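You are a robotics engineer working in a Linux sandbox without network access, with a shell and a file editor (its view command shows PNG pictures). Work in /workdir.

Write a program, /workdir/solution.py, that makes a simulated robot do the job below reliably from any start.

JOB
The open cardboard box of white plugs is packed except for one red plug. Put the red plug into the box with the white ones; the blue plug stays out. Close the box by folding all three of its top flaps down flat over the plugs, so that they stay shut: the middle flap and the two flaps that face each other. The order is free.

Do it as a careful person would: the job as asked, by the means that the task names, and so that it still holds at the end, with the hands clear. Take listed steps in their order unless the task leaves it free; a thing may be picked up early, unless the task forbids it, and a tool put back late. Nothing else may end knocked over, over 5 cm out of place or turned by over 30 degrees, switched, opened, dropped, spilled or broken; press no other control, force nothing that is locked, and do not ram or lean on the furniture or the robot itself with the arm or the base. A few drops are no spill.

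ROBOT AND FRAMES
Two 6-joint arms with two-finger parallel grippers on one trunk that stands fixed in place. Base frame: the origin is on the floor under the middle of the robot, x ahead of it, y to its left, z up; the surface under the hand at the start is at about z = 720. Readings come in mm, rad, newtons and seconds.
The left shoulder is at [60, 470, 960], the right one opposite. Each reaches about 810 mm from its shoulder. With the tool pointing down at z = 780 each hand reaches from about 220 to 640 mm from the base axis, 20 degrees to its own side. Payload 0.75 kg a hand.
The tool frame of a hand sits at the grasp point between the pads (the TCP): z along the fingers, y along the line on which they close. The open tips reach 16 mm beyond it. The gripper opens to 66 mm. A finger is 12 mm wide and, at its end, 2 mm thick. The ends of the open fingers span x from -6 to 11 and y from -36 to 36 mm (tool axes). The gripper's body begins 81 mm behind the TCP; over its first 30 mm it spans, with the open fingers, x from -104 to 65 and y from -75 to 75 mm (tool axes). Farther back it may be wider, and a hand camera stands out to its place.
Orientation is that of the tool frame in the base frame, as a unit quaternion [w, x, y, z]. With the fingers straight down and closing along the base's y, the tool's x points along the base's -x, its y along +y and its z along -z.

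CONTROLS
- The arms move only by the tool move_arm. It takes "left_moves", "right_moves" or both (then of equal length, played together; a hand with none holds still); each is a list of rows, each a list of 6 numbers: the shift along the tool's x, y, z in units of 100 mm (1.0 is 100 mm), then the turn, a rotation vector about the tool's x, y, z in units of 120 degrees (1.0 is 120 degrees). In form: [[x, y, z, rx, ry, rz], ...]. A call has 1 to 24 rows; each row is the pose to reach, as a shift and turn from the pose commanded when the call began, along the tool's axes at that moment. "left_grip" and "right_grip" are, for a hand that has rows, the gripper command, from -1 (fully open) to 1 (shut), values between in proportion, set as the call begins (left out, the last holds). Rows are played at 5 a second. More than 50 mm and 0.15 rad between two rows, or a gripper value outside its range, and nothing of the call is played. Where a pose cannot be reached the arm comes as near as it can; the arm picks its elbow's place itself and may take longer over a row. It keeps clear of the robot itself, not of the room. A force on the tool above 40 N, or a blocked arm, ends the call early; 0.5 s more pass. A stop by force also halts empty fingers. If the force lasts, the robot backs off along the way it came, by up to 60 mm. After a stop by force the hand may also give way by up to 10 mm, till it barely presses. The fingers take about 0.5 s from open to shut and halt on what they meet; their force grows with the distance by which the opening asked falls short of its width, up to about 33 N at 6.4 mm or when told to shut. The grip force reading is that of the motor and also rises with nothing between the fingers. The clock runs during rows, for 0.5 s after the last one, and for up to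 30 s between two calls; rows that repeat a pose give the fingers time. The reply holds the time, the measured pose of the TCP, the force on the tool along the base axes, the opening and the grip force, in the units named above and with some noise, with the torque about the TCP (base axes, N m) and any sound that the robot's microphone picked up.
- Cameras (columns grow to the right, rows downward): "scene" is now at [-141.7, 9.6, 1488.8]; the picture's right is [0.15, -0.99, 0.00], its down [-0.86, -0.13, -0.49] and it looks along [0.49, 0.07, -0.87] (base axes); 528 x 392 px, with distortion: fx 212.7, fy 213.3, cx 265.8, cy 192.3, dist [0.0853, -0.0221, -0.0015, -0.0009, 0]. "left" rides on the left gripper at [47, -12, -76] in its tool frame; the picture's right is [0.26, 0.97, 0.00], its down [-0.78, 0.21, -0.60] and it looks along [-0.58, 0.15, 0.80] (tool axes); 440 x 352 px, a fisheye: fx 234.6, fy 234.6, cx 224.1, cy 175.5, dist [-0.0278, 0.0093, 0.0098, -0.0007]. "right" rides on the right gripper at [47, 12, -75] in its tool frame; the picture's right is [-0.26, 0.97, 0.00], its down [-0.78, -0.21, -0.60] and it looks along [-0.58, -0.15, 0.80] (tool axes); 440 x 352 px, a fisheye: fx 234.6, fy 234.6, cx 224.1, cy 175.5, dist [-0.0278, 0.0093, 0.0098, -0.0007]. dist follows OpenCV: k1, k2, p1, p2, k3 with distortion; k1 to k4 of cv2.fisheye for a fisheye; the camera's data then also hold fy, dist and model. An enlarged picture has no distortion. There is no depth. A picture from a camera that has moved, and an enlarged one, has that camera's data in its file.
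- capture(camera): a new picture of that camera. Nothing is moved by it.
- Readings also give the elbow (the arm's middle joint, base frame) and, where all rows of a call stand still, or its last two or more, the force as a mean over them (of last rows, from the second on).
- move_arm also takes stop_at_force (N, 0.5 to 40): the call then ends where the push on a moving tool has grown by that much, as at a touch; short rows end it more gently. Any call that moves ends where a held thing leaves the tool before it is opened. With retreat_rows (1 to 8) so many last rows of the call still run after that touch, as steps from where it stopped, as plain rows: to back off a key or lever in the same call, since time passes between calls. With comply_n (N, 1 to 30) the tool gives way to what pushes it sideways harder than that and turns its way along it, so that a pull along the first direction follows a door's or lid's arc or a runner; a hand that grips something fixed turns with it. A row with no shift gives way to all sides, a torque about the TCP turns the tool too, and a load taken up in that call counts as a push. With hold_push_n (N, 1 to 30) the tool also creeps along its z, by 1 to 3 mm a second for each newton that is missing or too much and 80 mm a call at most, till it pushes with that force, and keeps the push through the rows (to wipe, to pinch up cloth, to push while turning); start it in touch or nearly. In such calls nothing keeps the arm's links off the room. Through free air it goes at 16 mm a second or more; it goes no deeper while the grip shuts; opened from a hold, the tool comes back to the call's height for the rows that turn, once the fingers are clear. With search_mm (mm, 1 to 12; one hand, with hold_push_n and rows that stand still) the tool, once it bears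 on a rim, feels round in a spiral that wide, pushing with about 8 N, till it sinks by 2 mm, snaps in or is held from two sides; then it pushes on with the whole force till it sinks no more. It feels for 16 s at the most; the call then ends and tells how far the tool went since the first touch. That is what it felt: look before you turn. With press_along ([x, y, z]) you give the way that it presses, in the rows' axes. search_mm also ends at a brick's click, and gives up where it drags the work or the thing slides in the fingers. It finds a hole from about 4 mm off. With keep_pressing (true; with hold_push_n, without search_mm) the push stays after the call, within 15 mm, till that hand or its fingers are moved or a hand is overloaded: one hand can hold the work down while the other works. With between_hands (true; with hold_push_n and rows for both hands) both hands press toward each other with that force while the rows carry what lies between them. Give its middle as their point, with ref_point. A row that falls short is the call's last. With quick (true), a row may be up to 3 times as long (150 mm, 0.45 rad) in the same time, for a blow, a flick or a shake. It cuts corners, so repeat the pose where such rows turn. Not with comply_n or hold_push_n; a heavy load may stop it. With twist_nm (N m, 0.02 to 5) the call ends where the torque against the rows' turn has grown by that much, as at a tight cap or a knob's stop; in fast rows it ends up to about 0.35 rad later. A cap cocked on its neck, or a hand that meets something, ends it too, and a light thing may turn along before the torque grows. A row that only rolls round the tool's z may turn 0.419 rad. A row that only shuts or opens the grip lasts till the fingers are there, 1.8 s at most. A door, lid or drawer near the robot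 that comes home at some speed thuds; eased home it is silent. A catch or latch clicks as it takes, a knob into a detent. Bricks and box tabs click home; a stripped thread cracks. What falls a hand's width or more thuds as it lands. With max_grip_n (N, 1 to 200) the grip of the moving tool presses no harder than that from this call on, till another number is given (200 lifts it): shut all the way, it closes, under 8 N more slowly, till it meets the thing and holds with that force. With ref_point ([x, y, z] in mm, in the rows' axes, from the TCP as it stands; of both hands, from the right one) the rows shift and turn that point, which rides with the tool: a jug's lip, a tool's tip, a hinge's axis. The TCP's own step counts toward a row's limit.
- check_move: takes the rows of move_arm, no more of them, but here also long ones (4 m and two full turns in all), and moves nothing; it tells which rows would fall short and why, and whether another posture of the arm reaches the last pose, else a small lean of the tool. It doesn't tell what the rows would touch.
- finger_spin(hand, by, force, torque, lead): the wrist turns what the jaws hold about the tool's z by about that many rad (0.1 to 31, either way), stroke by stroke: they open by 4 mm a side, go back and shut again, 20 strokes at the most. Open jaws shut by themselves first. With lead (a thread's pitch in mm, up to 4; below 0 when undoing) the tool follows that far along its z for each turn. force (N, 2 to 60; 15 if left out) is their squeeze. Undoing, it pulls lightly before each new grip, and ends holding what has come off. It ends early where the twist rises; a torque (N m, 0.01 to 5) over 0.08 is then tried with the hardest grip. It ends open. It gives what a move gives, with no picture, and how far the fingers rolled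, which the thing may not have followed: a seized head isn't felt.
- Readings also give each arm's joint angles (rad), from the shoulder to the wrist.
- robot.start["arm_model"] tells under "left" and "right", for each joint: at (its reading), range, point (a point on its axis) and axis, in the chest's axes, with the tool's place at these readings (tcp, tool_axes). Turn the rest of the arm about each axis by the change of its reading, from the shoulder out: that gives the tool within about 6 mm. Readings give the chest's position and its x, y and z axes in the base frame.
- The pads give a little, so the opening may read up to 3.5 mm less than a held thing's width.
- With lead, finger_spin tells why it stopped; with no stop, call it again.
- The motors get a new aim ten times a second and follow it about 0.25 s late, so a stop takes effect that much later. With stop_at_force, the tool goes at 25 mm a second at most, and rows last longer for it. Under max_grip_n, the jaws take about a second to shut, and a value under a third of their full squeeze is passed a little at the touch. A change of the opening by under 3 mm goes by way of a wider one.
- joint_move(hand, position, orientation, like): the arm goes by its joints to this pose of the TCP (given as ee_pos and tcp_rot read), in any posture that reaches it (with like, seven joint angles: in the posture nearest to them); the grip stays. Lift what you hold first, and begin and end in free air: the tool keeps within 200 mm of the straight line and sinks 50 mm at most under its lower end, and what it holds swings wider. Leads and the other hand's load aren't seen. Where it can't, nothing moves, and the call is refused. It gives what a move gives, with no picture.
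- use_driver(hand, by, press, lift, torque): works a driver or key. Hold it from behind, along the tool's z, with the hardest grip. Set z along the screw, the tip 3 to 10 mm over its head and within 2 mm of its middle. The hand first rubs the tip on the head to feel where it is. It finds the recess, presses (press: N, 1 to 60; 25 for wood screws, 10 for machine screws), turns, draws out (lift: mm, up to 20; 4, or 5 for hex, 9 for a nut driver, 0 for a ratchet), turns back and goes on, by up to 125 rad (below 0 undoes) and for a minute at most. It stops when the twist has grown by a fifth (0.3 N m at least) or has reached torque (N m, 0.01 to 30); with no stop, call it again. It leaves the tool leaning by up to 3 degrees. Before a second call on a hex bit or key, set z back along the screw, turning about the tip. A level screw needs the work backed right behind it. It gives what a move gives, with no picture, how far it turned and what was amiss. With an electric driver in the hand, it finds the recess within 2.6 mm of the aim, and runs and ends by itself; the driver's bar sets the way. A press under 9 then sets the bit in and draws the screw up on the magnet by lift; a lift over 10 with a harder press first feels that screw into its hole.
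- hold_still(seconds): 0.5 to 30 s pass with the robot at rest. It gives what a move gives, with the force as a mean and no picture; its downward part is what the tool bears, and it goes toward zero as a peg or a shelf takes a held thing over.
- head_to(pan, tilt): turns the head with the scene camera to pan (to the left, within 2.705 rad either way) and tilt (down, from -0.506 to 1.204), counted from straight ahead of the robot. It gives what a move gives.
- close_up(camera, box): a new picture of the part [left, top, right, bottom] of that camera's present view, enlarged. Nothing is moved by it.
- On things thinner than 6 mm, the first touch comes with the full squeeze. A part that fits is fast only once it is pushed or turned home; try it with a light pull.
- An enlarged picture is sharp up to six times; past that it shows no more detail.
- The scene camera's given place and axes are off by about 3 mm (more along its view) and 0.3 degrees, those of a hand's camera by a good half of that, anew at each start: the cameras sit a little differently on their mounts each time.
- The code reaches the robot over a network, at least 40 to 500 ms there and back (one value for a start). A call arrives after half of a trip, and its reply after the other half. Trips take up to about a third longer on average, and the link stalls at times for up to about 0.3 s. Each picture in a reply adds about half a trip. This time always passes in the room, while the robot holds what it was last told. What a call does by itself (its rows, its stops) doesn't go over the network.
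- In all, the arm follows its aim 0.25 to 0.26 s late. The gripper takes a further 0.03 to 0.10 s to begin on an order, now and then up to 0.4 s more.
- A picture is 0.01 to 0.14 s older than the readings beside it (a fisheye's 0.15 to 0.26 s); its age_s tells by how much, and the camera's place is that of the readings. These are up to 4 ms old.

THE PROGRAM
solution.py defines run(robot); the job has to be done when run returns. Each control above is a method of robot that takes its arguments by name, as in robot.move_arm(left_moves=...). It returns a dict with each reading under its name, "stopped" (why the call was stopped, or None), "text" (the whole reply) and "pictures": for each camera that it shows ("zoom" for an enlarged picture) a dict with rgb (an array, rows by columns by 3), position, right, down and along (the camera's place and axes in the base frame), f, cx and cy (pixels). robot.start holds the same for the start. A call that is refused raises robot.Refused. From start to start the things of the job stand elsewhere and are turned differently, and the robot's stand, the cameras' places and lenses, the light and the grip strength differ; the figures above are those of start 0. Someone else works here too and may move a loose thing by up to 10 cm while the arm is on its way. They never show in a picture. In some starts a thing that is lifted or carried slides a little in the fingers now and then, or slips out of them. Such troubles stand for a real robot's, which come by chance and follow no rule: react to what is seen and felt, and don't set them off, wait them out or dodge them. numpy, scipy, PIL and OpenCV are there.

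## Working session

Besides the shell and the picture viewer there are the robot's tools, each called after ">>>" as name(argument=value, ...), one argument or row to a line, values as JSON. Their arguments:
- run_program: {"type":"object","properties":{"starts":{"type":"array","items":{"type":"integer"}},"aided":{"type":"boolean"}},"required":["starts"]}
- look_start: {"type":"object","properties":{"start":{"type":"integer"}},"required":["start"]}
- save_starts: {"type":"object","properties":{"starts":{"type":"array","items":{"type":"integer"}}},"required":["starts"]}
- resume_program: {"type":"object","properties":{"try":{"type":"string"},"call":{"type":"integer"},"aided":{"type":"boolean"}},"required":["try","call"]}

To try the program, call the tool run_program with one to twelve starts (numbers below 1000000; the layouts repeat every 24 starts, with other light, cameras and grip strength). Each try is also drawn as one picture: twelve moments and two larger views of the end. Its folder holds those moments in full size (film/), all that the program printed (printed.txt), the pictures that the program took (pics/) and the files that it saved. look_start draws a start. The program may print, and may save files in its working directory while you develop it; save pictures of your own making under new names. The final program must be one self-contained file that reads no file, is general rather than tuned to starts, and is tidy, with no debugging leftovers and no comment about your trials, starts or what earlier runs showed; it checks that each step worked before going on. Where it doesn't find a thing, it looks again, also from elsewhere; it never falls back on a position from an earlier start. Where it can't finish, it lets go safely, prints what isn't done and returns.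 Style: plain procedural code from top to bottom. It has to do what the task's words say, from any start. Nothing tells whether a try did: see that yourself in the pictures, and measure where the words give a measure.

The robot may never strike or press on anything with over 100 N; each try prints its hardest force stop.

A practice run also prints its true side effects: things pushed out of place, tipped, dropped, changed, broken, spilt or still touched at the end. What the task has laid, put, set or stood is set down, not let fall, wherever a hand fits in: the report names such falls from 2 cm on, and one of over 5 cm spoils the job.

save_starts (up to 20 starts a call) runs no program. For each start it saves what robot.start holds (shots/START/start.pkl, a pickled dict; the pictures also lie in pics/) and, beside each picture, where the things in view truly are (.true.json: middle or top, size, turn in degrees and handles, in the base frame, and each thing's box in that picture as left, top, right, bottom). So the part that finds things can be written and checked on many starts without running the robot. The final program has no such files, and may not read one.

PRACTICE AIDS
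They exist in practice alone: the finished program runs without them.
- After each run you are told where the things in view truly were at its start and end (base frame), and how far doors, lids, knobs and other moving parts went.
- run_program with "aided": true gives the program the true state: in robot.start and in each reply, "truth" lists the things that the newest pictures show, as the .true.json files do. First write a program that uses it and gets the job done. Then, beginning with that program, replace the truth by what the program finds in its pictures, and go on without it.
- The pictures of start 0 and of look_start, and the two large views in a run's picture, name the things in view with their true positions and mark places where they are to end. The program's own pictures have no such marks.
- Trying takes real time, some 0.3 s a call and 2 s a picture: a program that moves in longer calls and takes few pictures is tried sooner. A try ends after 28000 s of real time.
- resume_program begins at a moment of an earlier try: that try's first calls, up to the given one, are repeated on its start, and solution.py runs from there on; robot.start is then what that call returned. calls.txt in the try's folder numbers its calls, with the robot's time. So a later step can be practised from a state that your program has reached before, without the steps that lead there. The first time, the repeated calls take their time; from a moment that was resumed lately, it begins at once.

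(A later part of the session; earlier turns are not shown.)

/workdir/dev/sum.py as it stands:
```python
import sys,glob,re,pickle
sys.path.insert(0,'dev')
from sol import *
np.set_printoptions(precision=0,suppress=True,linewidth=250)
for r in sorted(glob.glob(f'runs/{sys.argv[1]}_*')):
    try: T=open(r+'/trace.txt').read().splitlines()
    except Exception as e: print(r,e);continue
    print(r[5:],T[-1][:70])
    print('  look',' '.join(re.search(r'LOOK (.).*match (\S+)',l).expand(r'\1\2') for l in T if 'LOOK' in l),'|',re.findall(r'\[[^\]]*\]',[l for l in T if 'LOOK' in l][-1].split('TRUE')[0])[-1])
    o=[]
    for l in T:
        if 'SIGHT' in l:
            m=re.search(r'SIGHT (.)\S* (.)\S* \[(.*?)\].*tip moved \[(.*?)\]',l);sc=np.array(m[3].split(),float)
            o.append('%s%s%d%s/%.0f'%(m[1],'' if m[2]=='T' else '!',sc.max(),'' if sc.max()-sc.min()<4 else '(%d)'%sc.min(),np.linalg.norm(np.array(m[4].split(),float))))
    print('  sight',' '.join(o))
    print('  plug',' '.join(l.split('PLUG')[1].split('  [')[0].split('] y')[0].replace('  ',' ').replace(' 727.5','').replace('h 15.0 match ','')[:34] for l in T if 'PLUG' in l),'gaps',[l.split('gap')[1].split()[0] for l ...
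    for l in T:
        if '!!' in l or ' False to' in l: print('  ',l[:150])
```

>>> run_program(
  starts=[20001,20002,20004,20005,20007,20008,20009,20010],
  aided=true,
)

```text
start 20001: the program ran to its end; ended at 265 s after 133 calls; force stops 0; side effects: none; picture: runs/017_start20001/film.png
truly, at the start (base frame, mm): red plug middle [460.0, -130.0, 727.0], turned -90.0 degrees; cardboard box middle [326.0, 63.0, 759.0], turned -107.0 degrees; back box flap middle [406.0, 39.0, 824.0], turned to 100.0 degrees (shut 0.0, open 100.0); left box flap middle [354.0, 167.0, 790.0], turned to 204.3 degrees (shut 0.0, open 204.0); right box flap middle [293.0, -38.0, 787.0], turned to 212.3 degrees (shut 0.0, open 212.0); white plug middle [325.0, 115.0, 760.0], turned 84.0 degrees; white plug middle [275.0, 109.0, 761.0], turned 155.0 degrees; white plug middle [304.0, 129.0, 746.0], turned 119.0 degrees; white plug middle [291.0, 73.0, 750.0], turned -22.0 degrees; white plug middle [331.0, 92.0, 744.0], turned 164.0 degrees; white plug middle [375.0, 106.0, 746.0], turned 173.0 degrees; white plug middle [291.0, 26.0, 756.0], turned 6.0 degrees; white plug middle [264.0, 66.0, 746.0], turned -15.0 degrees; white plug middle [327.0, 115.0, 731.0], turned -23.0 degrees; white plug middle [347.0, 56.0, 746.0], turned 146.0 degrees; white plug middle [292.0, 128.0, 731.0], turned 169.0 degrees
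truly, at the end (base frame, mm): red plug middle [356.0, 76.0, 760.0], turned 118.0 degrees; cardboard box middle [327.0, 65.0, 759.0], turned -107.0 degrees; back box flap middle [376.0, 50.0, 797.0], turned to -0.0 degrees (shut 0.0, open 100.0); left box flap middle [343.0, 126.0, 799.0], turned to -0.0 degrees (shut 0.0, open 204.0); right box flap middle [307.0, 6.0, 799.0], turned to -0.0 degrees (shut 0.0, open 212.0); steel pliers middle [452.0, 482.0, 809.0], turned -90.0 degrees; pliers handle middle [447.0, 494.0, 810.0], turned to 0.0 degrees (shut 0.0, open 36.0); blue plug middle [380.0, -200.0, 727.0], turned -90.0 degrees; white plug middle [327.0, 117.0, 760.0], turned 84.0 degrees; white plug middle [305.0, 131.0, 746.0], turned 119.0 degrees; white plug middle [277.0, 111.0, 761.0], turned 154.0 degrees; insulating tape roll middle [514.0, 521.0, 814.0], turned -70.0 degrees; glass cup middle [566.0, 489.0, 839.0], turned -90.0 degrees; white plug middle [329.0, 117.0, 731.0], turned -22.0 degrees; white plug middle [293.0, 131.0, 731.0], turned 169.0 degrees; white plug middle [376.0, 108.0, 746.0], turned 173.0 degrees
truly, parts that move: back box flap turns from 0 (shut) to 100 (open) degrees: 100 at the start, -0 to 100 on the way, -0 at the end; left box flap turns from 0 (shut) to 204 (open) degrees: 204.3 at the start, -0 to 204.5 on the way, -0 at the end; right box flap turns from 0 (shut) to 212 (open) degrees: 212.3 at the start, -0 to 212.6 on the way, -0 at the end; pliers handle turns from 0 (shut) to 36 (open) degrees: 0 at the start, 0 to 0 on the way, 0 at the end
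Done: the red plug is in the box and all three flaps lie flat.

start 20002: the program ran to its end; ended at 243 s after 128 calls; force stops 0; side effects: none; picture: runs/017_start20002/film.png
truly, at the start (base frame, mm): red plug middle [460.0, -130.0, 727.0], turned -90.0 degrees; cardboard box middle [334.0, 54.0, 759.0], turned -91.0 degrees; back box flap middle [418.0, 52.0, 824.0], turned to 100.0 degrees (shut 0.0, open 100.0); left box flap middle [334.0, 162.0, 790.0], turned to 204.3 degrees (shut 0.0, open 204.0); right box flap middle [329.0, -52.0, 787.0], turned to 212.3 degrees (shut 0.0, open 212.0); white plug middle [296.0, -16.0, 766.0], turned 107.0 degrees; white plug middle [309.0, 9.0, 756.0], turned 21.0 degrees; white plug middle [275.0, 12.0, 756.0], turned -162.0 degrees; white plug middle [333.0, 19.0, 748.0], turned 102.0 degrees; white plug middle [353.0, -13.0, 731.0], turned -91.0 degrees; white plug middle [306.0, 2.0, 731.0], turned 3.0 degrees; white plug middle [357.0, 52.0, 746.0], turned 161.0 degrees; white plug middle [272.0, 4.0, 731.0], turned -179.0 degrees; white plug middle [298.0, 55.0, 750.0], turned -7.0 degrees; white plug middle [273.0, 41.0, 746.0], turned 0.0 degrees; blue plug middle [380.0, -200.0, 727.0], turned -90.0 degrees
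truly, at the end (base frame, mm): red plug middle [350.0, 64.0, 762.0], turned 119.0 degrees; cardboard box middle [335.0, 58.0, 759.0], turned -92.0 degrees; back box flap middle [386.0, 56.0, 797.0], turned to -0.0 degrees (shut 0.0, open 100.0); left box flap middle [334.0, 121.0, 799.0], turned to -0.0 degrees (shut 0.0, open 204.0); right box flap middle [331.0, -5.0, 799.0], turned to -0.0 degrees (shut 0.0, open 212.0); steel pliers middle [452.0, 482.0, 809.0], turned -90.0 degrees; pliers handle middle [447.0, 494.0, 810.0], turned to 0.0 degrees (shut 0.0, open 36.0); blue plug middle [379.0, -209.0, 727.0], turned -103.0 degrees; white plug middle [321.0, 109.0, 760.0], turned 100.0 degrees; white plug middle [296.0, 116.0, 746.0], turned 134.0 degrees; insulating tape roll middle [514.0, 521.0, 814.0], turned -70.0 degrees; glass cup middle [566.0, 489.0, 839.0], turned -90.0 degrees; white plug middle [372.0, 112.0, 746.0], turned -172.0 degrees; white plug middle [274.0, 89.0, 761.0], turned 169.0 degrees; white plug middle [322.0, 111.0, 731.0], turned -4.0 degrees; extension cord middle [332.0, 382.0, 673.0]
truly, parts that move: back box flap turns from 0 (shut) to 100 (open) degrees: 100 at the start, -0 to 100 on the way, -0 at the end; left box flap turns from 0 (shut) to 204 (open) degrees: 204.3 at the start, -0 to 204.6 on the way, -0 at the end; right box flap turns from 0 (shut) to 212 (open) degrees: 212.3 at the start, -0 to 230.9 on the way, -0 at the end; pliers handle turns from 0 (shut) to 36 (open) degrees: 0 at the start, 0 to 0 on the way, 0 at the end; outlet switch turns from -12 (shut) to 12 (open) degrees: -12 at the start, -12 to -12 on the way, -12 at the end
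Done: the red plug is in the box and all three flaps lie flat.

start 20004: the program ran to its end; ended at 418 s after 216 calls; force stops 0; side effects: none; picture: runs/017_start20004/film.png
truly, at the start (base frame, mm): red plug middle [510.0, -180.0, 727.0], turned -90.0 degrees; cardboard box middle [387.0, 66.0, 759.0], turned -76.0 degrees; back box flap middle [468.0, 86.0, 824.0], turned to 100.0 degrees (shut 0.0, open 100.0); left box flap middle [359.0, 170.0, 790.0], turned to 204.3 degrees (shut 0.0, open 204.0); right box flap middle [410.0, -38.0, 787.0], turned to 212.3 degrees (shut 0.0, open 212.0); white plug middle [369.0, -12.0, 766.0], turned 122.0 degrees; white plug middle [341.0, 10.0, 756.0], turned -146.0 degrees; white plug middle [375.0, 16.0, 756.0], turned 36.0 degrees; white plug middle [360.0, 111.0, 760.0], turned 114.0 degrees; white plug middle [341.0, 1.0, 731.0], turned -164.0 degrees; white plug middle [407.0, 128.0, 746.0], turned -157.0 degrees; white plug middle [395.0, 32.0, 748.0], turned 118.0 degrees; white plug middle [332.0, 37.0, 746.0], turned 15.0 degrees; white plug middle [374.0, 8.0, 731.0], turned 19.0 degrees; white plug middle [320.0, 80.0, 761.0], turned -174.0 degrees; white plug middle [334.0, 111.0, 746.0], turned 149.0 degrees
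truly, at the end (base frame, mm): red plug middle [392.0, 77.0, 762.0], turned 133.0 degrees; cardboard box middle [386.0, 73.0, 759.0], turned -76.0 degrees; back box flap middle [436.0, 85.0, 797.0], turned to -0.0 degrees (shut 0.0, open 100.0); left box flap middle [368.0, 133.0, 799.0], turned to -0.0 degrees (shut 0.0, open 204.0); right box flap middle [407.0, -19.0, 777.0], turned to 250.0 degrees (shut 0.0, open 212.0); pliers handle middle [497.0, 444.0, 810.0], turned to 0.0 degrees (shut 0.0, open 36.0); steel pliers middle [502.0, 432.0, 809.0], turned -90.0 degrees; blue plug middle [430.0, -250.0, 727.0], turned -90.0 degrees; white plug middle [359.0, 118.0, 760.0], turned 115.0 degrees; insulating tape roll middle [564.0, 471.0, 814.0], turned -70.0 degrees; white plug middle [407.0, 135.0, 746.0], turned -157.0 degrees; white plug middle [333.0, 118.0, 746.0], turned 150.0 degrees; white plug middle [359.0, 121.0, 731.0], turned 12.0 degrees; black screwdriver middle [516.0, 520.0, 814.0], turned 95.0 degrees; white plug middle [319.0, 86.0, 761.0], turned -175.0 degrees; white plug middle [429.0, 135.0, 731.0], turned 16.0 degrees
truly, parts that move: back box flap turns from 0 (shut) to 100 (open) degrees: 100 at the start, -0 to 100.1 on the way, -0 at the end; left box flap turns from 0 (shut) to 204 (open) degrees: 204.3 at the start, -0 to 204.8 on the way, -0 at the end; right box flap turns from 0 (shut) to 212 (open) degrees: 212.3 at the start, 212.3 to 250 on the way, 250 at the end; pliers handle turns from 0 (shut) to 36 (open) degrees: 0 at the start, 0 to 0 on the way, 0 at the end
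Not done: these flaps are not flat: right

start 20005: the program ran to its end; ended at 230 s after 141 calls; force stops 0; side effects: none; picture: runs/017_start20005/film.png
truly, at the start (base frame, mm): red plug middle [460.0, -130.0, 727.0], turned -90.0 degrees; cardboard box middle [342.0, 73.0, 759.0], turned -103.0 degrees; back box flap middle [424.0, 54.0, 824.0], turned to 100.0 degrees (shut 0.0, open 100.0); left box flap middle [364.0, 178.0, 790.0], turned to 204.3 degrees (shut 0.0, open 204.0); right box flap middle [315.0, -30.0, 787.0], turned to 212.3 degrees (shut 0.0, open 212.0); white plug middle [290.0, 12.0, 766.0], turned 95.0 degrees; white plug middle [338.0, 125.0, 760.0], turned 87.0 degrees; blue plug middle [380.0, -200.0, 727.0], turned -90.0 degrees; white plug middle [288.0, 116.0, 761.0], turned 159.0 degrees; white plug middle [309.0, 34.0, 756.0], turned 9.0 degrees; white plug middle [347.0, 3.0, 731.0], turned -103.0 degrees; white plug middle [334.0, 39.0, 748.0], turned 91.0 degrees; white plug middle [275.0, 44.0, 756.0], turned -174.0 degrees; white plug middle [316.0, 137.0, 746.0], turned 122.0 degrees; white plug middle [307.0, 81.0, 750.0], turned -19.0 degrees; white plug middle [345.0, 102.0, 744.0], turned 167.0 degrees
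truly, at the end (base frame, mm): red plug middle [353.0, 98.0, 763.0], turned -86.0 degrees; cardboard box middle [342.0, 99.0, 759.0], turned -100.0 degrees; back box flap middle [392.0, 90.0, 797.0], turned to -0.0 degrees (shut 0.0, open 100.0); left box flap middle [350.0, 161.0, 799.0], turned to -0.0 degrees (shut 0.0, open 204.0); right box flap middle [329.0, 37.0, 799.0], turned to -0.0 degrees (shut 0.0, open 212.0); steel pliers middle [452.0, 482.0, 809.0], turned -90.0 degrees; pliers handle middle [447.0, 494.0, 810.0], turned to 0.0 degrees (shut 0.0, open 36.0); white plug middle [336.0, 149.0, 760.0], turned 93.0 degrees; white plug middle [312.0, 161.0, 746.0], turned 126.0 degrees; white plug middle [286.0, 137.0, 761.0], turned 161.0 degrees; blue plug middle [380.0, -200.0, 727.0], turned -90.0 degrees; white plug middle [337.0, 150.0, 731.0], turned -15.0 degrees; white plug middle [300.0, 159.0, 731.0], turned 176.0 degrees; white plug middle [388.0, 146.0, 746.0], turned -179.0 degrees; white plug middle [347.0, 127.0, 744.0], turned 173.0 degrees; white plug middle [305.0, 104.0, 748.0], turned -15.0 degrees
truly, parts that move: back box flap turns from 0 (shut) to 100 (open) degrees: 100 at the start, -0 to 100 on the way, -0 at the end; left box flap turns from 0 (shut) to 204 (open) degrees: 204.3 at the start, -0 to 204.6 on the way, -0 at the end; right box flap turns from 0 (shut) to 212 (open) degrees: 212.3 at the start, -0 to 250 on the way, -0 at the end; pliers handle turns from 0 (shut) to 36 (open) degrees: 0 at the start, 0 to 0 on the way, 0 at the end
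Done: the red plug is in the box and all three flaps lie flat.

start 20007: the program ran to its end; ended at 297 s after 175 calls; force stops 0; side effects: none; picture: runs/017_start20007/film.png
truly, at the start (base frame, mm): red plug middle [460.0, -230.0, 727.0], turned -90.0 degrees; cardboard box middle [330.0, -13.0, 759.0], turned -70.0 degrees; back box flap middle [409.0, 16.0, 824.0], turned to 100.0 degrees (shut 0.0, open 100.0); left box flap middle [291.0, 87.0, 790.0], turned to 204.3 degrees (shut 0.0, open 204.0); right box flap middle [364.0, -113.0, 787.0], turned to 212.3 degrees (shut 0.0, open 212.0); white plug middle [298.0, 28.0, 760.0], turned 120.0 degrees; white plug middle [344.0, 50.0, 746.0], turned -150.0 degrees; white plug middle [317.0, 13.0, 744.0], turned -160.0 degrees; white plug middle [366.0, 54.0, 731.0], turned 22.0 degrees; white plug middle [262.0, -7.0, 761.0], turned -168.0 degrees; white plug middle [333.0, 45.0, 731.0], turned -165.0 degrees; white plug middle [273.0, 26.0, 746.0], turned 156.0 degrees; white plug middle [352.0, -6.0, 746.0], turned -177.0 degrees; white plug middle [300.0, 29.0, 731.0], turned 14.0 degrees; white plug middle [296.0, -25.0, 750.0], turned 15.0 degrees; white plug middle [381.0, 10.0, 731.0], turned -156.0 degrees
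truly, at the end (base frame, mm): red plug middle [349.0, 4.0, 761.0], turned 125.0 degrees; cardboard box middle [331.0, -15.0, 759.0], turned -70.0 degrees; back box flap middle [379.0, 2.0, 797.0], turned to -0.0 degrees (shut 0.0, open 100.0); left box flap middle [308.0, 43.0, 799.0], turned to -0.0 degrees (shut 0.0, open 204.0); right box flap middle [350.0, -75.0, 799.0], turned to -0.0 degrees (shut 0.0, open 212.0); pliers handle middle [447.0, 394.0, 810.0], turned to 0.0 degrees (shut 0.0, open 36.0); steel pliers middle [452.0, 382.0, 809.0], turned -90.0 degrees; blue plug middle [380.0, -300.0, 727.0], turned -90.0 degrees; insulating tape roll middle [514.0, 421.0, 814.0], turned -70.0 degrees; black screwdriver middle [466.0, 470.0, 814.0], turned 95.0 degrees; glass cup middle [566.0, 389.0, 839.0], turned -90.0 degrees; white plug middle [322.0, -94.0, 765.0], turned 126.0 degrees; white plug middle [291.0, -75.0, 756.0], turned -141.0 degrees; extension cord middle [332.0, 282.0, 673.0]; white plug middle [324.0, -66.0, 755.0], turned 38.0 degrees; white plug middle [292.0, -85.0, 731.0], turned -158.0 degrees
truly, parts that move: back box flap turns from 0 (shut) to 100 (open) degrees: 100 at the start, -0 to 100 on the way, -0 at the end; left box flap turns from 0 (shut) to 204 (open) degrees: 204.3 at the start, -0 to 204.5 on the way, -0 at the end; right box flap turns from 0 (shut) to 212 (open) degrees: 212.3 at the start, -0 to 212.6 on the way, -0 at the end; pliers handle turns from 0 (shut) to 36 (open) degrees: 0 at the start, 0 to 0 on the way, 0 at the end
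Done: the red plug is in the box and all three flaps lie flat.

start 20008: the program ran to its end; ended at 214 s after 126 calls; force stops 0; side effects: none; picture: runs/017_start20008/film.png
truly, at the start (base frame, mm): red plug middle [510.0, -180.0, 727.0], turned -90.0 degrees; cardboard box middle [383.0, 73.0, 759.0], turned -74.0 degrees; back box flap middle [464.0, 95.0, 824.0], turned to 100.0 degrees (shut 0.0, open 100.0); left box flap middle [352.0, 176.0, 790.0], turned to 204.3 degrees (shut 0.0, open 204.0); right box flap middle [409.0, -30.0, 787.0], turned to 212.3 degrees (shut 0.0, open 212.0); white plug middle [367.0, -5.0, 766.0], turned 124.0 degrees; white plug middle [339.0, 15.0, 756.0], turned -145.0 degrees; white plug middle [373.0, 23.0, 756.0], turned 38.0 degrees; white plug middle [339.0, 7.0, 731.0], turned -162.0 degrees; white plug middle [372.0, 15.0, 731.0], turned 21.0 degrees; white plug middle [329.0, 43.0, 746.0], turned 17.0 degrees; white plug middle [392.0, 39.0, 748.0], turned 120.0 degrees; white plug middle [316.0, 85.0, 761.0], turned -173.0 degrees; white plug middle [421.0, 14.0, 731.0], turned -74.0 degrees; white plug middle [348.0, 63.0, 750.0], turned 10.0 degrees; steel pliers middle [502.0, 432.0, 809.0], turned -90.0 degrees
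truly, at the end (base frame, mm): red plug middle [393.0, 83.0, 763.0], turned -46.0 degrees; cardboard box middle [384.0, 72.0, 759.0], turned -75.0 degrees; back box flap middle [433.0, 86.0, 797.0], turned to -0.0 degrees (shut 0.0, open 100.0); left box flap middle [365.0, 132.0, 799.0], turned to -0.0 degrees (shut 0.0, open 204.0); right box flap middle [398.0, 11.0, 799.0], turned to -0.0 degrees (shut 0.0, open 212.0); pliers handle middle [497.0, 444.0, 810.0], turned to 0.0 degrees (shut 0.0, open 36.0); steel pliers middle [502.0, 432.0, 809.0], turned -90.0 degrees; blue plug middle [430.0, -250.0, 727.0], turned -90.0 degrees; white plug middle [355.0, 116.0, 760.0], turned 116.0 degrees; white plug middle [403.0, 135.0, 746.0], turned -155.0 degrees; white plug middle [330.0, 116.0, 746.0], turned 151.0 degrees; white plug middle [357.0, 117.0, 731.0], turned 10.0 degrees; white plug middle [316.0, 84.0, 761.0], turned -173.0 degrees; insulating tape roll middle [564.0, 471.0, 814.0], turned -70.0 degrees; white plug middle [426.0, 136.0, 731.0], turned 17.0 degrees; white plug middle [392.0, 130.0, 731.0], turned -170.0 degrees
truly, parts that move: back box flap turns from 0 (shut) to 100 (open) degrees: 100 at the start, -0 to 100 on the way, -0 at the end; left box flap turns from 0 (shut) to 204 (open) degrees: 204.3 at the start, -0 to 204.5 on the way, -0 at the end; right box flap turns from 0 (shut) to 212 (open) degrees: 212.3 at the start, -0 to 212.5 on the way, -0 at the end; pliers handle turns from 0 (shut) to 36 (open) degrees: 0 at the start, 0 to 0 on the way, 0 at the end
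Done: the red plug is in the box and all three flaps lie flat.

start 20009: the program ran to its end; ended at 163 s after 90 calls; force stops 0; side effects: spare was dropped, not set down; red plug was let fall 15 cm into its place; picture: runs/017_start20009/film.png
truly, at the start (base frame, mm): red plug middle [460.0, -130.0, 727.0], turned -90.0 degrees; cardboard box middle [341.0, 68.0, 759.0], turned -107.0 degrees; back box flap middle [421.0, 43.0, 824.0], turned to 100.0 degrees (shut 0.0, open 100.0); left box flap middle [370.0, 172.0, 790.0], turned to 204.3 degrees (shut 0.0, open 204.0); right box flap middle [308.0, -33.0, 787.0], turned to 212.3 degrees (shut 0.0, open 212.0); white plug middle [285.0, 10.0, 766.0], turned 91.0 degrees; blue plug middle [380.0, -200.0, 727.0], turned -90.0 degrees; white plug middle [305.0, 31.0, 756.0], turned 5.0 degrees; white plug middle [342.0, -2.0, 731.0], turned -107.0 degrees; white plug middle [331.0, 35.0, 748.0], turned 87.0 degrees; white plug middle [272.0, 43.0, 756.0], turned -177.0 degrees; white plug middle [300.0, 25.0, 731.0], turned -12.0 degrees; white plug middle [362.0, 60.0, 746.0], turned 145.0 degrees; white plug middle [341.0, 120.0, 760.0], turned 83.0 degrees; white plug middle [268.0, 36.0, 731.0], turned 165.0 degrees; white plug middle [290.0, 114.0, 761.0], turned 155.0 degrees
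truly, at the end (base frame, mm): red plug middle [395.0, 13.0, 738.0], turned -115.0 degrees; cardboard box middle [342.0, 71.0, 759.0], turned -107.0 degrees; back box flap middle [391.0, 56.0, 797.0], turned to -0.0 degrees (shut 0.0, open 100.0); left box flap middle [358.0, 132.0, 799.0], turned to -0.0 degrees (shut 0.0, open 204.0); right box flap middle [322.0, 12.0, 799.0], turned to -0.0 degrees (shut 0.0, open 212.0); steel pliers middle [452.0, 482.0, 809.0], turned -90.0 degrees; pliers handle middle [447.0, 494.0, 810.0], turned to 0.0 degrees (shut 0.0, open 36.0); blue plug middle [380.0, -200.0, 727.0], turned -90.0 degrees; white plug middle [342.0, 123.0, 760.0], turned 84.0 degrees; white plug middle [320.0, 137.0, 746.0], turned 119.0 degrees; white plug middle [292.0, 117.0, 761.0], turned 154.0 degrees; insulating tape roll middle [514.0, 521.0, 814.0], turned -70.0 degrees; glass cup middle [566.0, 489.0, 839.0], turned -90.0 degrees; white plug middle [308.0, 136.0, 731.0], turned 169.0 degrees; white plug middle [344.0, 123.0, 731.0], turned -23.0 degrees; white plug middle [391.0, 114.0, 746.0], turned 173.0 degrees
truly, parts that move: back box flap turns from 0 (shut) to 100 (open) degrees: 100 at the start, -0 to 100 on the way, -0 at the end; left box flap turns from 0 (shut) to 204 (open) degrees: 204.3 at the start, -0 to 204.5 on the way, -0 at the end; right box flap turns from 0 (shut) to 212 (open) degrees: 212.3 at the start, -0 to 213.4 on the way, -0 at the end; pliers handle turns from 0 (shut) to 36 (open) degrees: 0 at the start, 0 to 0 on the way, 0 at the end
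Done: the red plug is in the box and all three flaps lie flat.

start 20010: the program ran to its end; ended at 210 s after 130 calls; force stops 0; side effects: none; picture: runs/017_start20010/film.png
truly, at the start (base frame, mm): red plug middle [510.0, -180.0, 727.0], turned -90.0 degrees; cardboard box middle [385.0, 24.0, 759.0], turned -66.0 degrees; back box flap middle [462.0, 58.0, 824.0], turned to 100.0 degrees (shut 0.0, open 100.0); left box flap middle [339.0, 121.0, 790.0], turned to 204.3 degrees (shut 0.0, open 204.0); right box flap middle [426.0, -74.0, 787.0], turned to 212.3 degrees (shut 0.0, open 212.0); white plug middle [350.0, 63.0, 760.0], turned 124.0 degrees; white plug middle [381.0, -56.0, 766.0], turned 133.0 degrees; white plug middle [317.0, 25.0, 761.0], turned -164.0 degrees; white plug middle [325.0, 59.0, 746.0], turned 160.0 degrees; white plug middle [350.0, -40.0, 756.0], turned -136.0 degrees; white plug middle [394.0, 88.0, 746.0], turned -146.0 degrees; white plug middle [370.0, 49.0, 744.0], turned -156.0 degrees; white plug middle [382.0, -27.0, 756.0], turned 46.0 degrees; white plug middle [352.0, 9.0, 750.0], turned 19.0 degrees; white plug middle [352.0, 64.0, 731.0], turned 18.0 degrees; white plug middle [384.0, 82.0, 731.0], turned -161.0 degrees
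truly, at the end (base frame, mm): red plug middle [408.0, 46.0, 761.0], turned 129.0 degrees; cardboard box middle [386.0, 23.0, 759.0], turned -66.0 degrees; back box flap middle [432.0, 44.0, 797.0], turned to -0.0 degrees (shut 0.0, open 100.0); left box flap middle [358.0, 80.0, 799.0], turned to -0.0 degrees (shut 0.0, open 204.0); right box flap middle [409.0, -35.0, 799.0], turned to -0.0 degrees (shut 0.0, open 212.0); pliers handle middle [497.0, 444.0, 810.0], turned to 0.0 degrees (shut 0.0, open 36.0); steel pliers middle [502.0, 432.0, 809.0], turned -90.0 degrees; blue plug middle [430.0, -250.0, 727.0], turned -90.0 degrees; insulating tape roll middle [564.0, 471.0, 814.0], turned -70.0 degrees; black screwdriver middle [516.0, 520.0, 814.0], turned 95.0 degrees; glass cup middle [616.0, 439.0, 839.0], turned -90.0 degrees; white plug middle [382.0, -56.0, 765.0], turned 130.0 degrees; extension cord middle [382.0, 332.0, 673.0]; white plug middle [351.0, 63.0, 760.0], turned 125.0 degrees; white plug middle [395.0, 88.0, 746.0], turned -146.0 degrees; white plug middle [350.0, -39.0, 756.0], turned -137.0 degrees
truly, parts that move: back box flap turns from 0 (shut) to 100 (open) degrees: 100 at the start, -0 to 100 on the way, -0 at the end; left box flap turns from 0 (shut) to 204 (open) degrees: 204.3 at the start, -0 to 204.5 on the way, -0 at the end; right box flap turns from 0 (shut) to 212 (open) degrees: 212.3 at the start, -0 to 212.6 on the way, -0 at the end; pliers handle turns from 0 (shut) to 36 (open) degrees: 0 at the start, 0 to 0 on the way, 0 at the end
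Done: the red plug is in the box and all three flaps lie flat.
```

```bash
cd /workdir && python3 dev/sum.py 017; grep -h -E 'INJECT|PLUG|LOOK|grip' runs/017_start20004/trace.txt | cut -c1-220
```

```text
017_start20001 Done: the red plug is in the box and all three flaps lie flat.
  look T0.65 T0.64 T0.64 T0.64 T0.64 T0.57 | [0. 0. 0.]
  sight r55/7 r51/8 r61/4 r47/6 r52/6 r46/4 r52/5 l39/9 l49(44)/8 l58/8 r67/9 r70/3 r69/3
  plug  [ 469.9 -131.7 725.9] 0 0.86  [ 478.8 -120.2 728.9] 0 0.83  [ 467.3 -128.4] -3 0.89  [ 469.6 -129.2 725.7] 0 0.90  [426.3 -93.] 7 0.90  [433.6 -88.3 735.4] 3 0.88  [427.7 -88.1] 3 0.91 gaps ['26.7', '0.0', '26.7']
017_start20002 Done: the red plug is in the box and all three flaps lie flat.
  look T0.75 T0.74 T0.74 T0.71 T0.67 T0.64 | [0. 0. 0.]
  sight r55/7 r39/5 r53/10 r58/17 l63/9 l43/9 l43(37)/3 l71/9 l57/10 l57/3 r74/5 r72/3 r67/2
  plug  [ 464.3 -135.8] -1 0.89  [ 458.5 -135.3 725.9] 0 0.90  [ 464. -136.2 725.8] 0 0.91  [ 384.3 -172.9 721. ] -75 0.90  [ 366.3 -160.2 730.3] -81 0.90  [ 377.9 -173.  729.3] -75 0.93  [ 378.1 -171.5] -76 0.92 gaps ['27.2', '0.0', '27.3']
017_start20004 Not done: these flaps are not flat: right
  look T0.73 T0.74 T0.73 T0.68 T0.62 T0.63 T0.63 T0.63 T0.63 T0.62 | [ 0.  0. 75.]
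  sight r58/13 r68/4 r57/16 r47/10 l51/9 l44/6 l!23/0 l52/5 l46/1 l57/1 r44/11 r71/3 r56(51)/23 r44/16 r71/3 r54/21 r71/10 r72/1 r54/22 r46/11 r71/3 r51(39)/2 r44/16 r71/3 r52/20
  plug  [ 506.9 -175.2] -1 0.88  [ 511.5 -168.5 726.2] 0 0.83  [ 509.5 -171.3 724.3] 0 0.89  [435.1 -80.6 721.1] -6 0.87  [447.2 -72.8 716.8] -1 0.72  [433. -74.3 724.1] -9 0.89  [433.9 -74.1 724.3] -6 0.89 gaps ['27.0', '0.0', '26.7']
017_start20005 Done: the red plug is in the box and all three flaps lie flat.
  look T0.70 T0.69 T0.69 T0.69 T0.65 T0.64 T0.55 | [0. 0. 0.]
  sight r60/9 r!33/0 l48/7 l59/8 l59/9 l59/7 l52/5 l48/4 l62/8 l57/3 l61/3 r70/11 r64/8 r59/4
  plug  [ 470.2 -131.4 725.9] 0 0.88  [ 480.6 -126.2] 0 0.91  [ 469.2 -129.5 724.1] 0 0.91  [ 470.8 -129.6 722.6] 0 0.91  [383.5 -65. 724.2] 0 0.90  [394.9 -48.4 726. ] -9 0.86  [391.3 -51.8 724.3] 0 0.88  [380.6 -64.2 729.2] 0 0.90  [384. -50.9] 0 0.88  [389.1 -52.7] -3 0.89 gaps ['27.2', '0.0', '26.8']
   [46 t69]    move left False to [394.4 -49.1 915. ] miss [   0.     0.  -171.1] [ 0. -0. -0.] F [-12.8, 27.6, 5.2] gap 56.0 
   [46 t69]    move left False to [394.4 -49.1 900. ] miss [   0.     0.  -156.1] [ 0. -0. -0.] F [-12.8, 27.6, 5.2] gap 56.0 
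017_start20007 Done: the red plug is in the box and all three flaps lie flat.
  look T0.68 T0.68 T0.68 T0.68 T0.68 T0.64 T0.61 T0.62 | [0. 0. 0.]
  sight r53/7 r46(42)/6 r47/9 r67/8 r56/7 r64/8 l68/7 l53/2 l!18/0 l70/7 l64/3 l64/2 r56/9 r68/4 r68/2
  plug  [ 470.7 -231.8 721.4] 0 0.84  [ 473.3 -220.3] -1 0.88  [ 465.4 -223.6] 0 0.91  [ 422.1 -163. ] 1 0.88  [ 428. -159.8 725.5] 0 0.88  [ 423.8 -158.6] 1 0.91  [ 423.1 -163.  725.9] 3 0.88  [ 427.2 -160.9] 3 0.89  [ 423.7 -163. ] 3 0.91  [ 423.6 -163.9 725.9] 3 0.88  [ 426.2 -158.2] 3 0.89  [ 422.1 -159.9 725.5] 0 0.91 gaps ['27.1', '0.0', '0.0', '0.0', '26.6']
017_start20008 Done: the red plug is in the box and all three flaps lie flat.
  look T0.70 T0.70 T0.70 T0.66 T0.62 T0.60 | [0. 0. 0.]
  sight r67/9 r67/3 r52/8 r70/3 l57/8 l51/5 l!26(17)/0 l64/8 l56/8 l59/2 r71/9 r64/5 r64/5
  plug  [ 519.9 -180.5] 0 0.87  [ 530.4 -181.7] 0 0.83  [ 523.3 -185.3 725.9] 0 0.90  [ 521. -182.3 724.5] 6 0.86  [ 531.1 -178.3] -15 0.86  [ 521.9 -188.4 725.9] 3 0.87  [ 519. -184.2 729.1] 3 0.90 gaps ['26.7', '0.0', '26.8']
017_start20009 Done: the red plug is in the box and all three flaps lie flat.
  look T0.69 T0.69 T0.67 T0.65 T0.56 | [0. 0. 0.]
  sight r57/8 r48/1 r56/8 r56/3 r!20/0 l54/7 l58/5 l65/2 r69/10 r63/3 r68/2
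  plug  [ 467.1 -133.8] 0 0.87  [ 470.4 -129.6 729. ] -4 0.87  [ 466.9 -130.3] 0 0.90 gaps ['27.3', '0.0']
017_start20010 Done: the red plug is in the box and all three flaps lie flat.
  look T0.68 T0.70 T0.70 T0.67 T0.64 T0.66 | [0. 0. 0.]
  sight r64/20 r58/4 r59/24 r60/7 l50/10 l52/2 l!21/0 l61/10 l61/8 l61/5 r61/19 r65/4 r54/2
  plug  [ 510.8 -175.  721.4] 0 0.86  [ 528.5 -168.7 723.2] -1 0.87  [ 513. -169.3 725.8] 0 0.92  [ 514.4 -169.3 725.9] 0 0.91  [ 475.9 -145.4 724.4] 6 0.88  [ 485.1 -142.8] 6 0.90  [ 480.2 -138.1 729.3] 6 0.92  [ 479.7 -140.5] 4 0.93 gaps ['26.8', '0.0', '27.0']
[6 t6] LOOK True match 0.73 [378.3  68.1] 14.3 [102. 204. 213.] TRUE box [387.0, 66.0] 14 flaps [100.0, 204.3, 212.3] red [510.0, -180.0, 727.0] y-90.0 t90
[7 t6] PLUG [ 506.9 -175.2  727.5] -1 h 15.0 match 0.88  [510.0, -180.0, 727.0] y-90.0 t90
[10 t21]    grip 56 gap 56.0 squeeze 0.1  [510.0, -180.0, 727.0] y-90.0 t90
[14 t26] PLUG [ 511.5 -168.5  726.2] 0 h 15.0 match 0.83  [510.0, -180.0, 727.0] y-90.0 t90
[17 t32] PLUG [ 509.5 -171.3  724.3] 0 h 15.0 match 0.89  [510.0, -180.0, 727.0] y-90.0 t90
[26 t47]    grip 0 gap 27.0 squeeze 33.2  [511.0, -178.0, 729.0] y-90.0 t91
[28 t52] INJECT drop at 0.38 [ 440.1 -102.4  914.4]
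[29 t53]    grip 45 gap 44.7 squeeze 0.1  [433.0, -83.0, 727.0] y83.0 t90
[30 t55]    grip 0 gap 0.0 squeeze 23.2  [433.0, -83.0, 727.0] y83.0 t90
[34 t65]    grip 66 gap 65.8 squeeze 0.1  [433.0, -83.0, 727.0] y83.0 t90
[35 t65] LOOK True match 0.74 [378.2  68.3] 14.3 [102. 204. 212.] TRUE box [387.0, 66.0] 14 flaps [100.0, 204.3, 212.3] red [433.0, -83.0, 727.0] y83.0 t90
[36 t65] PLUG [435.1 -80.6 721.1] -6 h 15.0 match 0.87  [433.0, -83.0, 727.0] y83.0 t90
[39 t76]    grip 56 gap 55.7 squeeze 0.0  [433.0, -83.0, 727.0] y83.0 t90
[41 t80] PLUG [447.2 -72.8 716.8] -1 h 15.0 match 0.72  [433.0, -83.0, 727.0] y83.0 t90
[43 t84] PLUG [433.  -74.3 724.1] -9 h 15.0 match 0.89  [433.0, -83.0, 727.0] y83.0 t90
[45 t87] PLUG [433.9 -74.1 724.3] -6 h 15.0 match 0.89  [433.0, -83.0, 727.0] y83.0 t90
[57 t106]    grip 0 gap 26.7 squeeze 32.9  [432.0, -78.0, 728.0] y83.0 t90
[73 t135]    grip 37 gap 36.8 squeeze 0.5  [391.0, 79.0, 762.0] y135.0 t91
[77 t144]    grip 66 gap 65.5 squeeze 0.2  [391.0, 79.0, 762.0] y133.0 t91
[78 t144] LOOK True match 0.73 [376.4  77.4] 14.9 [102. 204.  77.] TRUE box [385.0, 75.0] 15 flaps [100.1, 204.7, 250.0] red [391.0, 79.0, 762.0] y133.0 t91
[97 t184] LOOK True match 0.68 [377.   76.6] 14.8 [  0. 204.  75.] TRUE box [385.0, 74.0] 14 flaps [-0.0, 204.8, 250.0] red [391.0, 78.0, 762.0] y133.0 t91
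[118 t228] LOOK True match 0.62 [377.8  75.4] 14.5 [ 0.  0. 75.] TRUE box [386.0, 73.0] 14 flaps [-0.0, -0.0, 250.0] red [392.0, 77.0, 762.0] y133.0 t91
[137 t265] LOOK True match 0.63 [377.8  75.4] 14.5 [ 0.  0. 75.] TRUE box [386.0, 73.0] 14 flaps [-0.0, -0.0, 250.0] red [392.0, 77.0, 762.0] y133.0 t91
[157 t304] LOOK True match 0.63 [377.8  75.4] 14.6 [ 0.  0. 75.] TRUE box [386.0, 73.0] 14 flaps [-0.0, -0.0, 250.0] red [392.0, 77.0, 762.0] y133.0 t91
[177 t341] LOOK True match 0.63 [377.8  75.4] 14.6 [ 0.  0. 75.] TRUE box [386.0, 73.0] 14 flaps [-0.0, -0.0, 250.0] red [392.0, 77.0, 762.0] y133.0 t91
[197 t380] LOOK True match 0.63 [377.8  75.4] 14.6 [ 0.  0. 75.] TRUE box [386.0, 73.0] 14 flaps [-0.0, -0.0, 250.0] red [392.0, 77.0, 762.0] y133.0 t91
[216 t417] LOOK True match 0.62 [377.8  75.4] 14.6 [ 0.  0. 75.] TRUE box [386.0, 73.0] 14 flaps [-0.0, -0.0, 250.0] red [392.0, 77.0, 762.0] y133.0 t91
```

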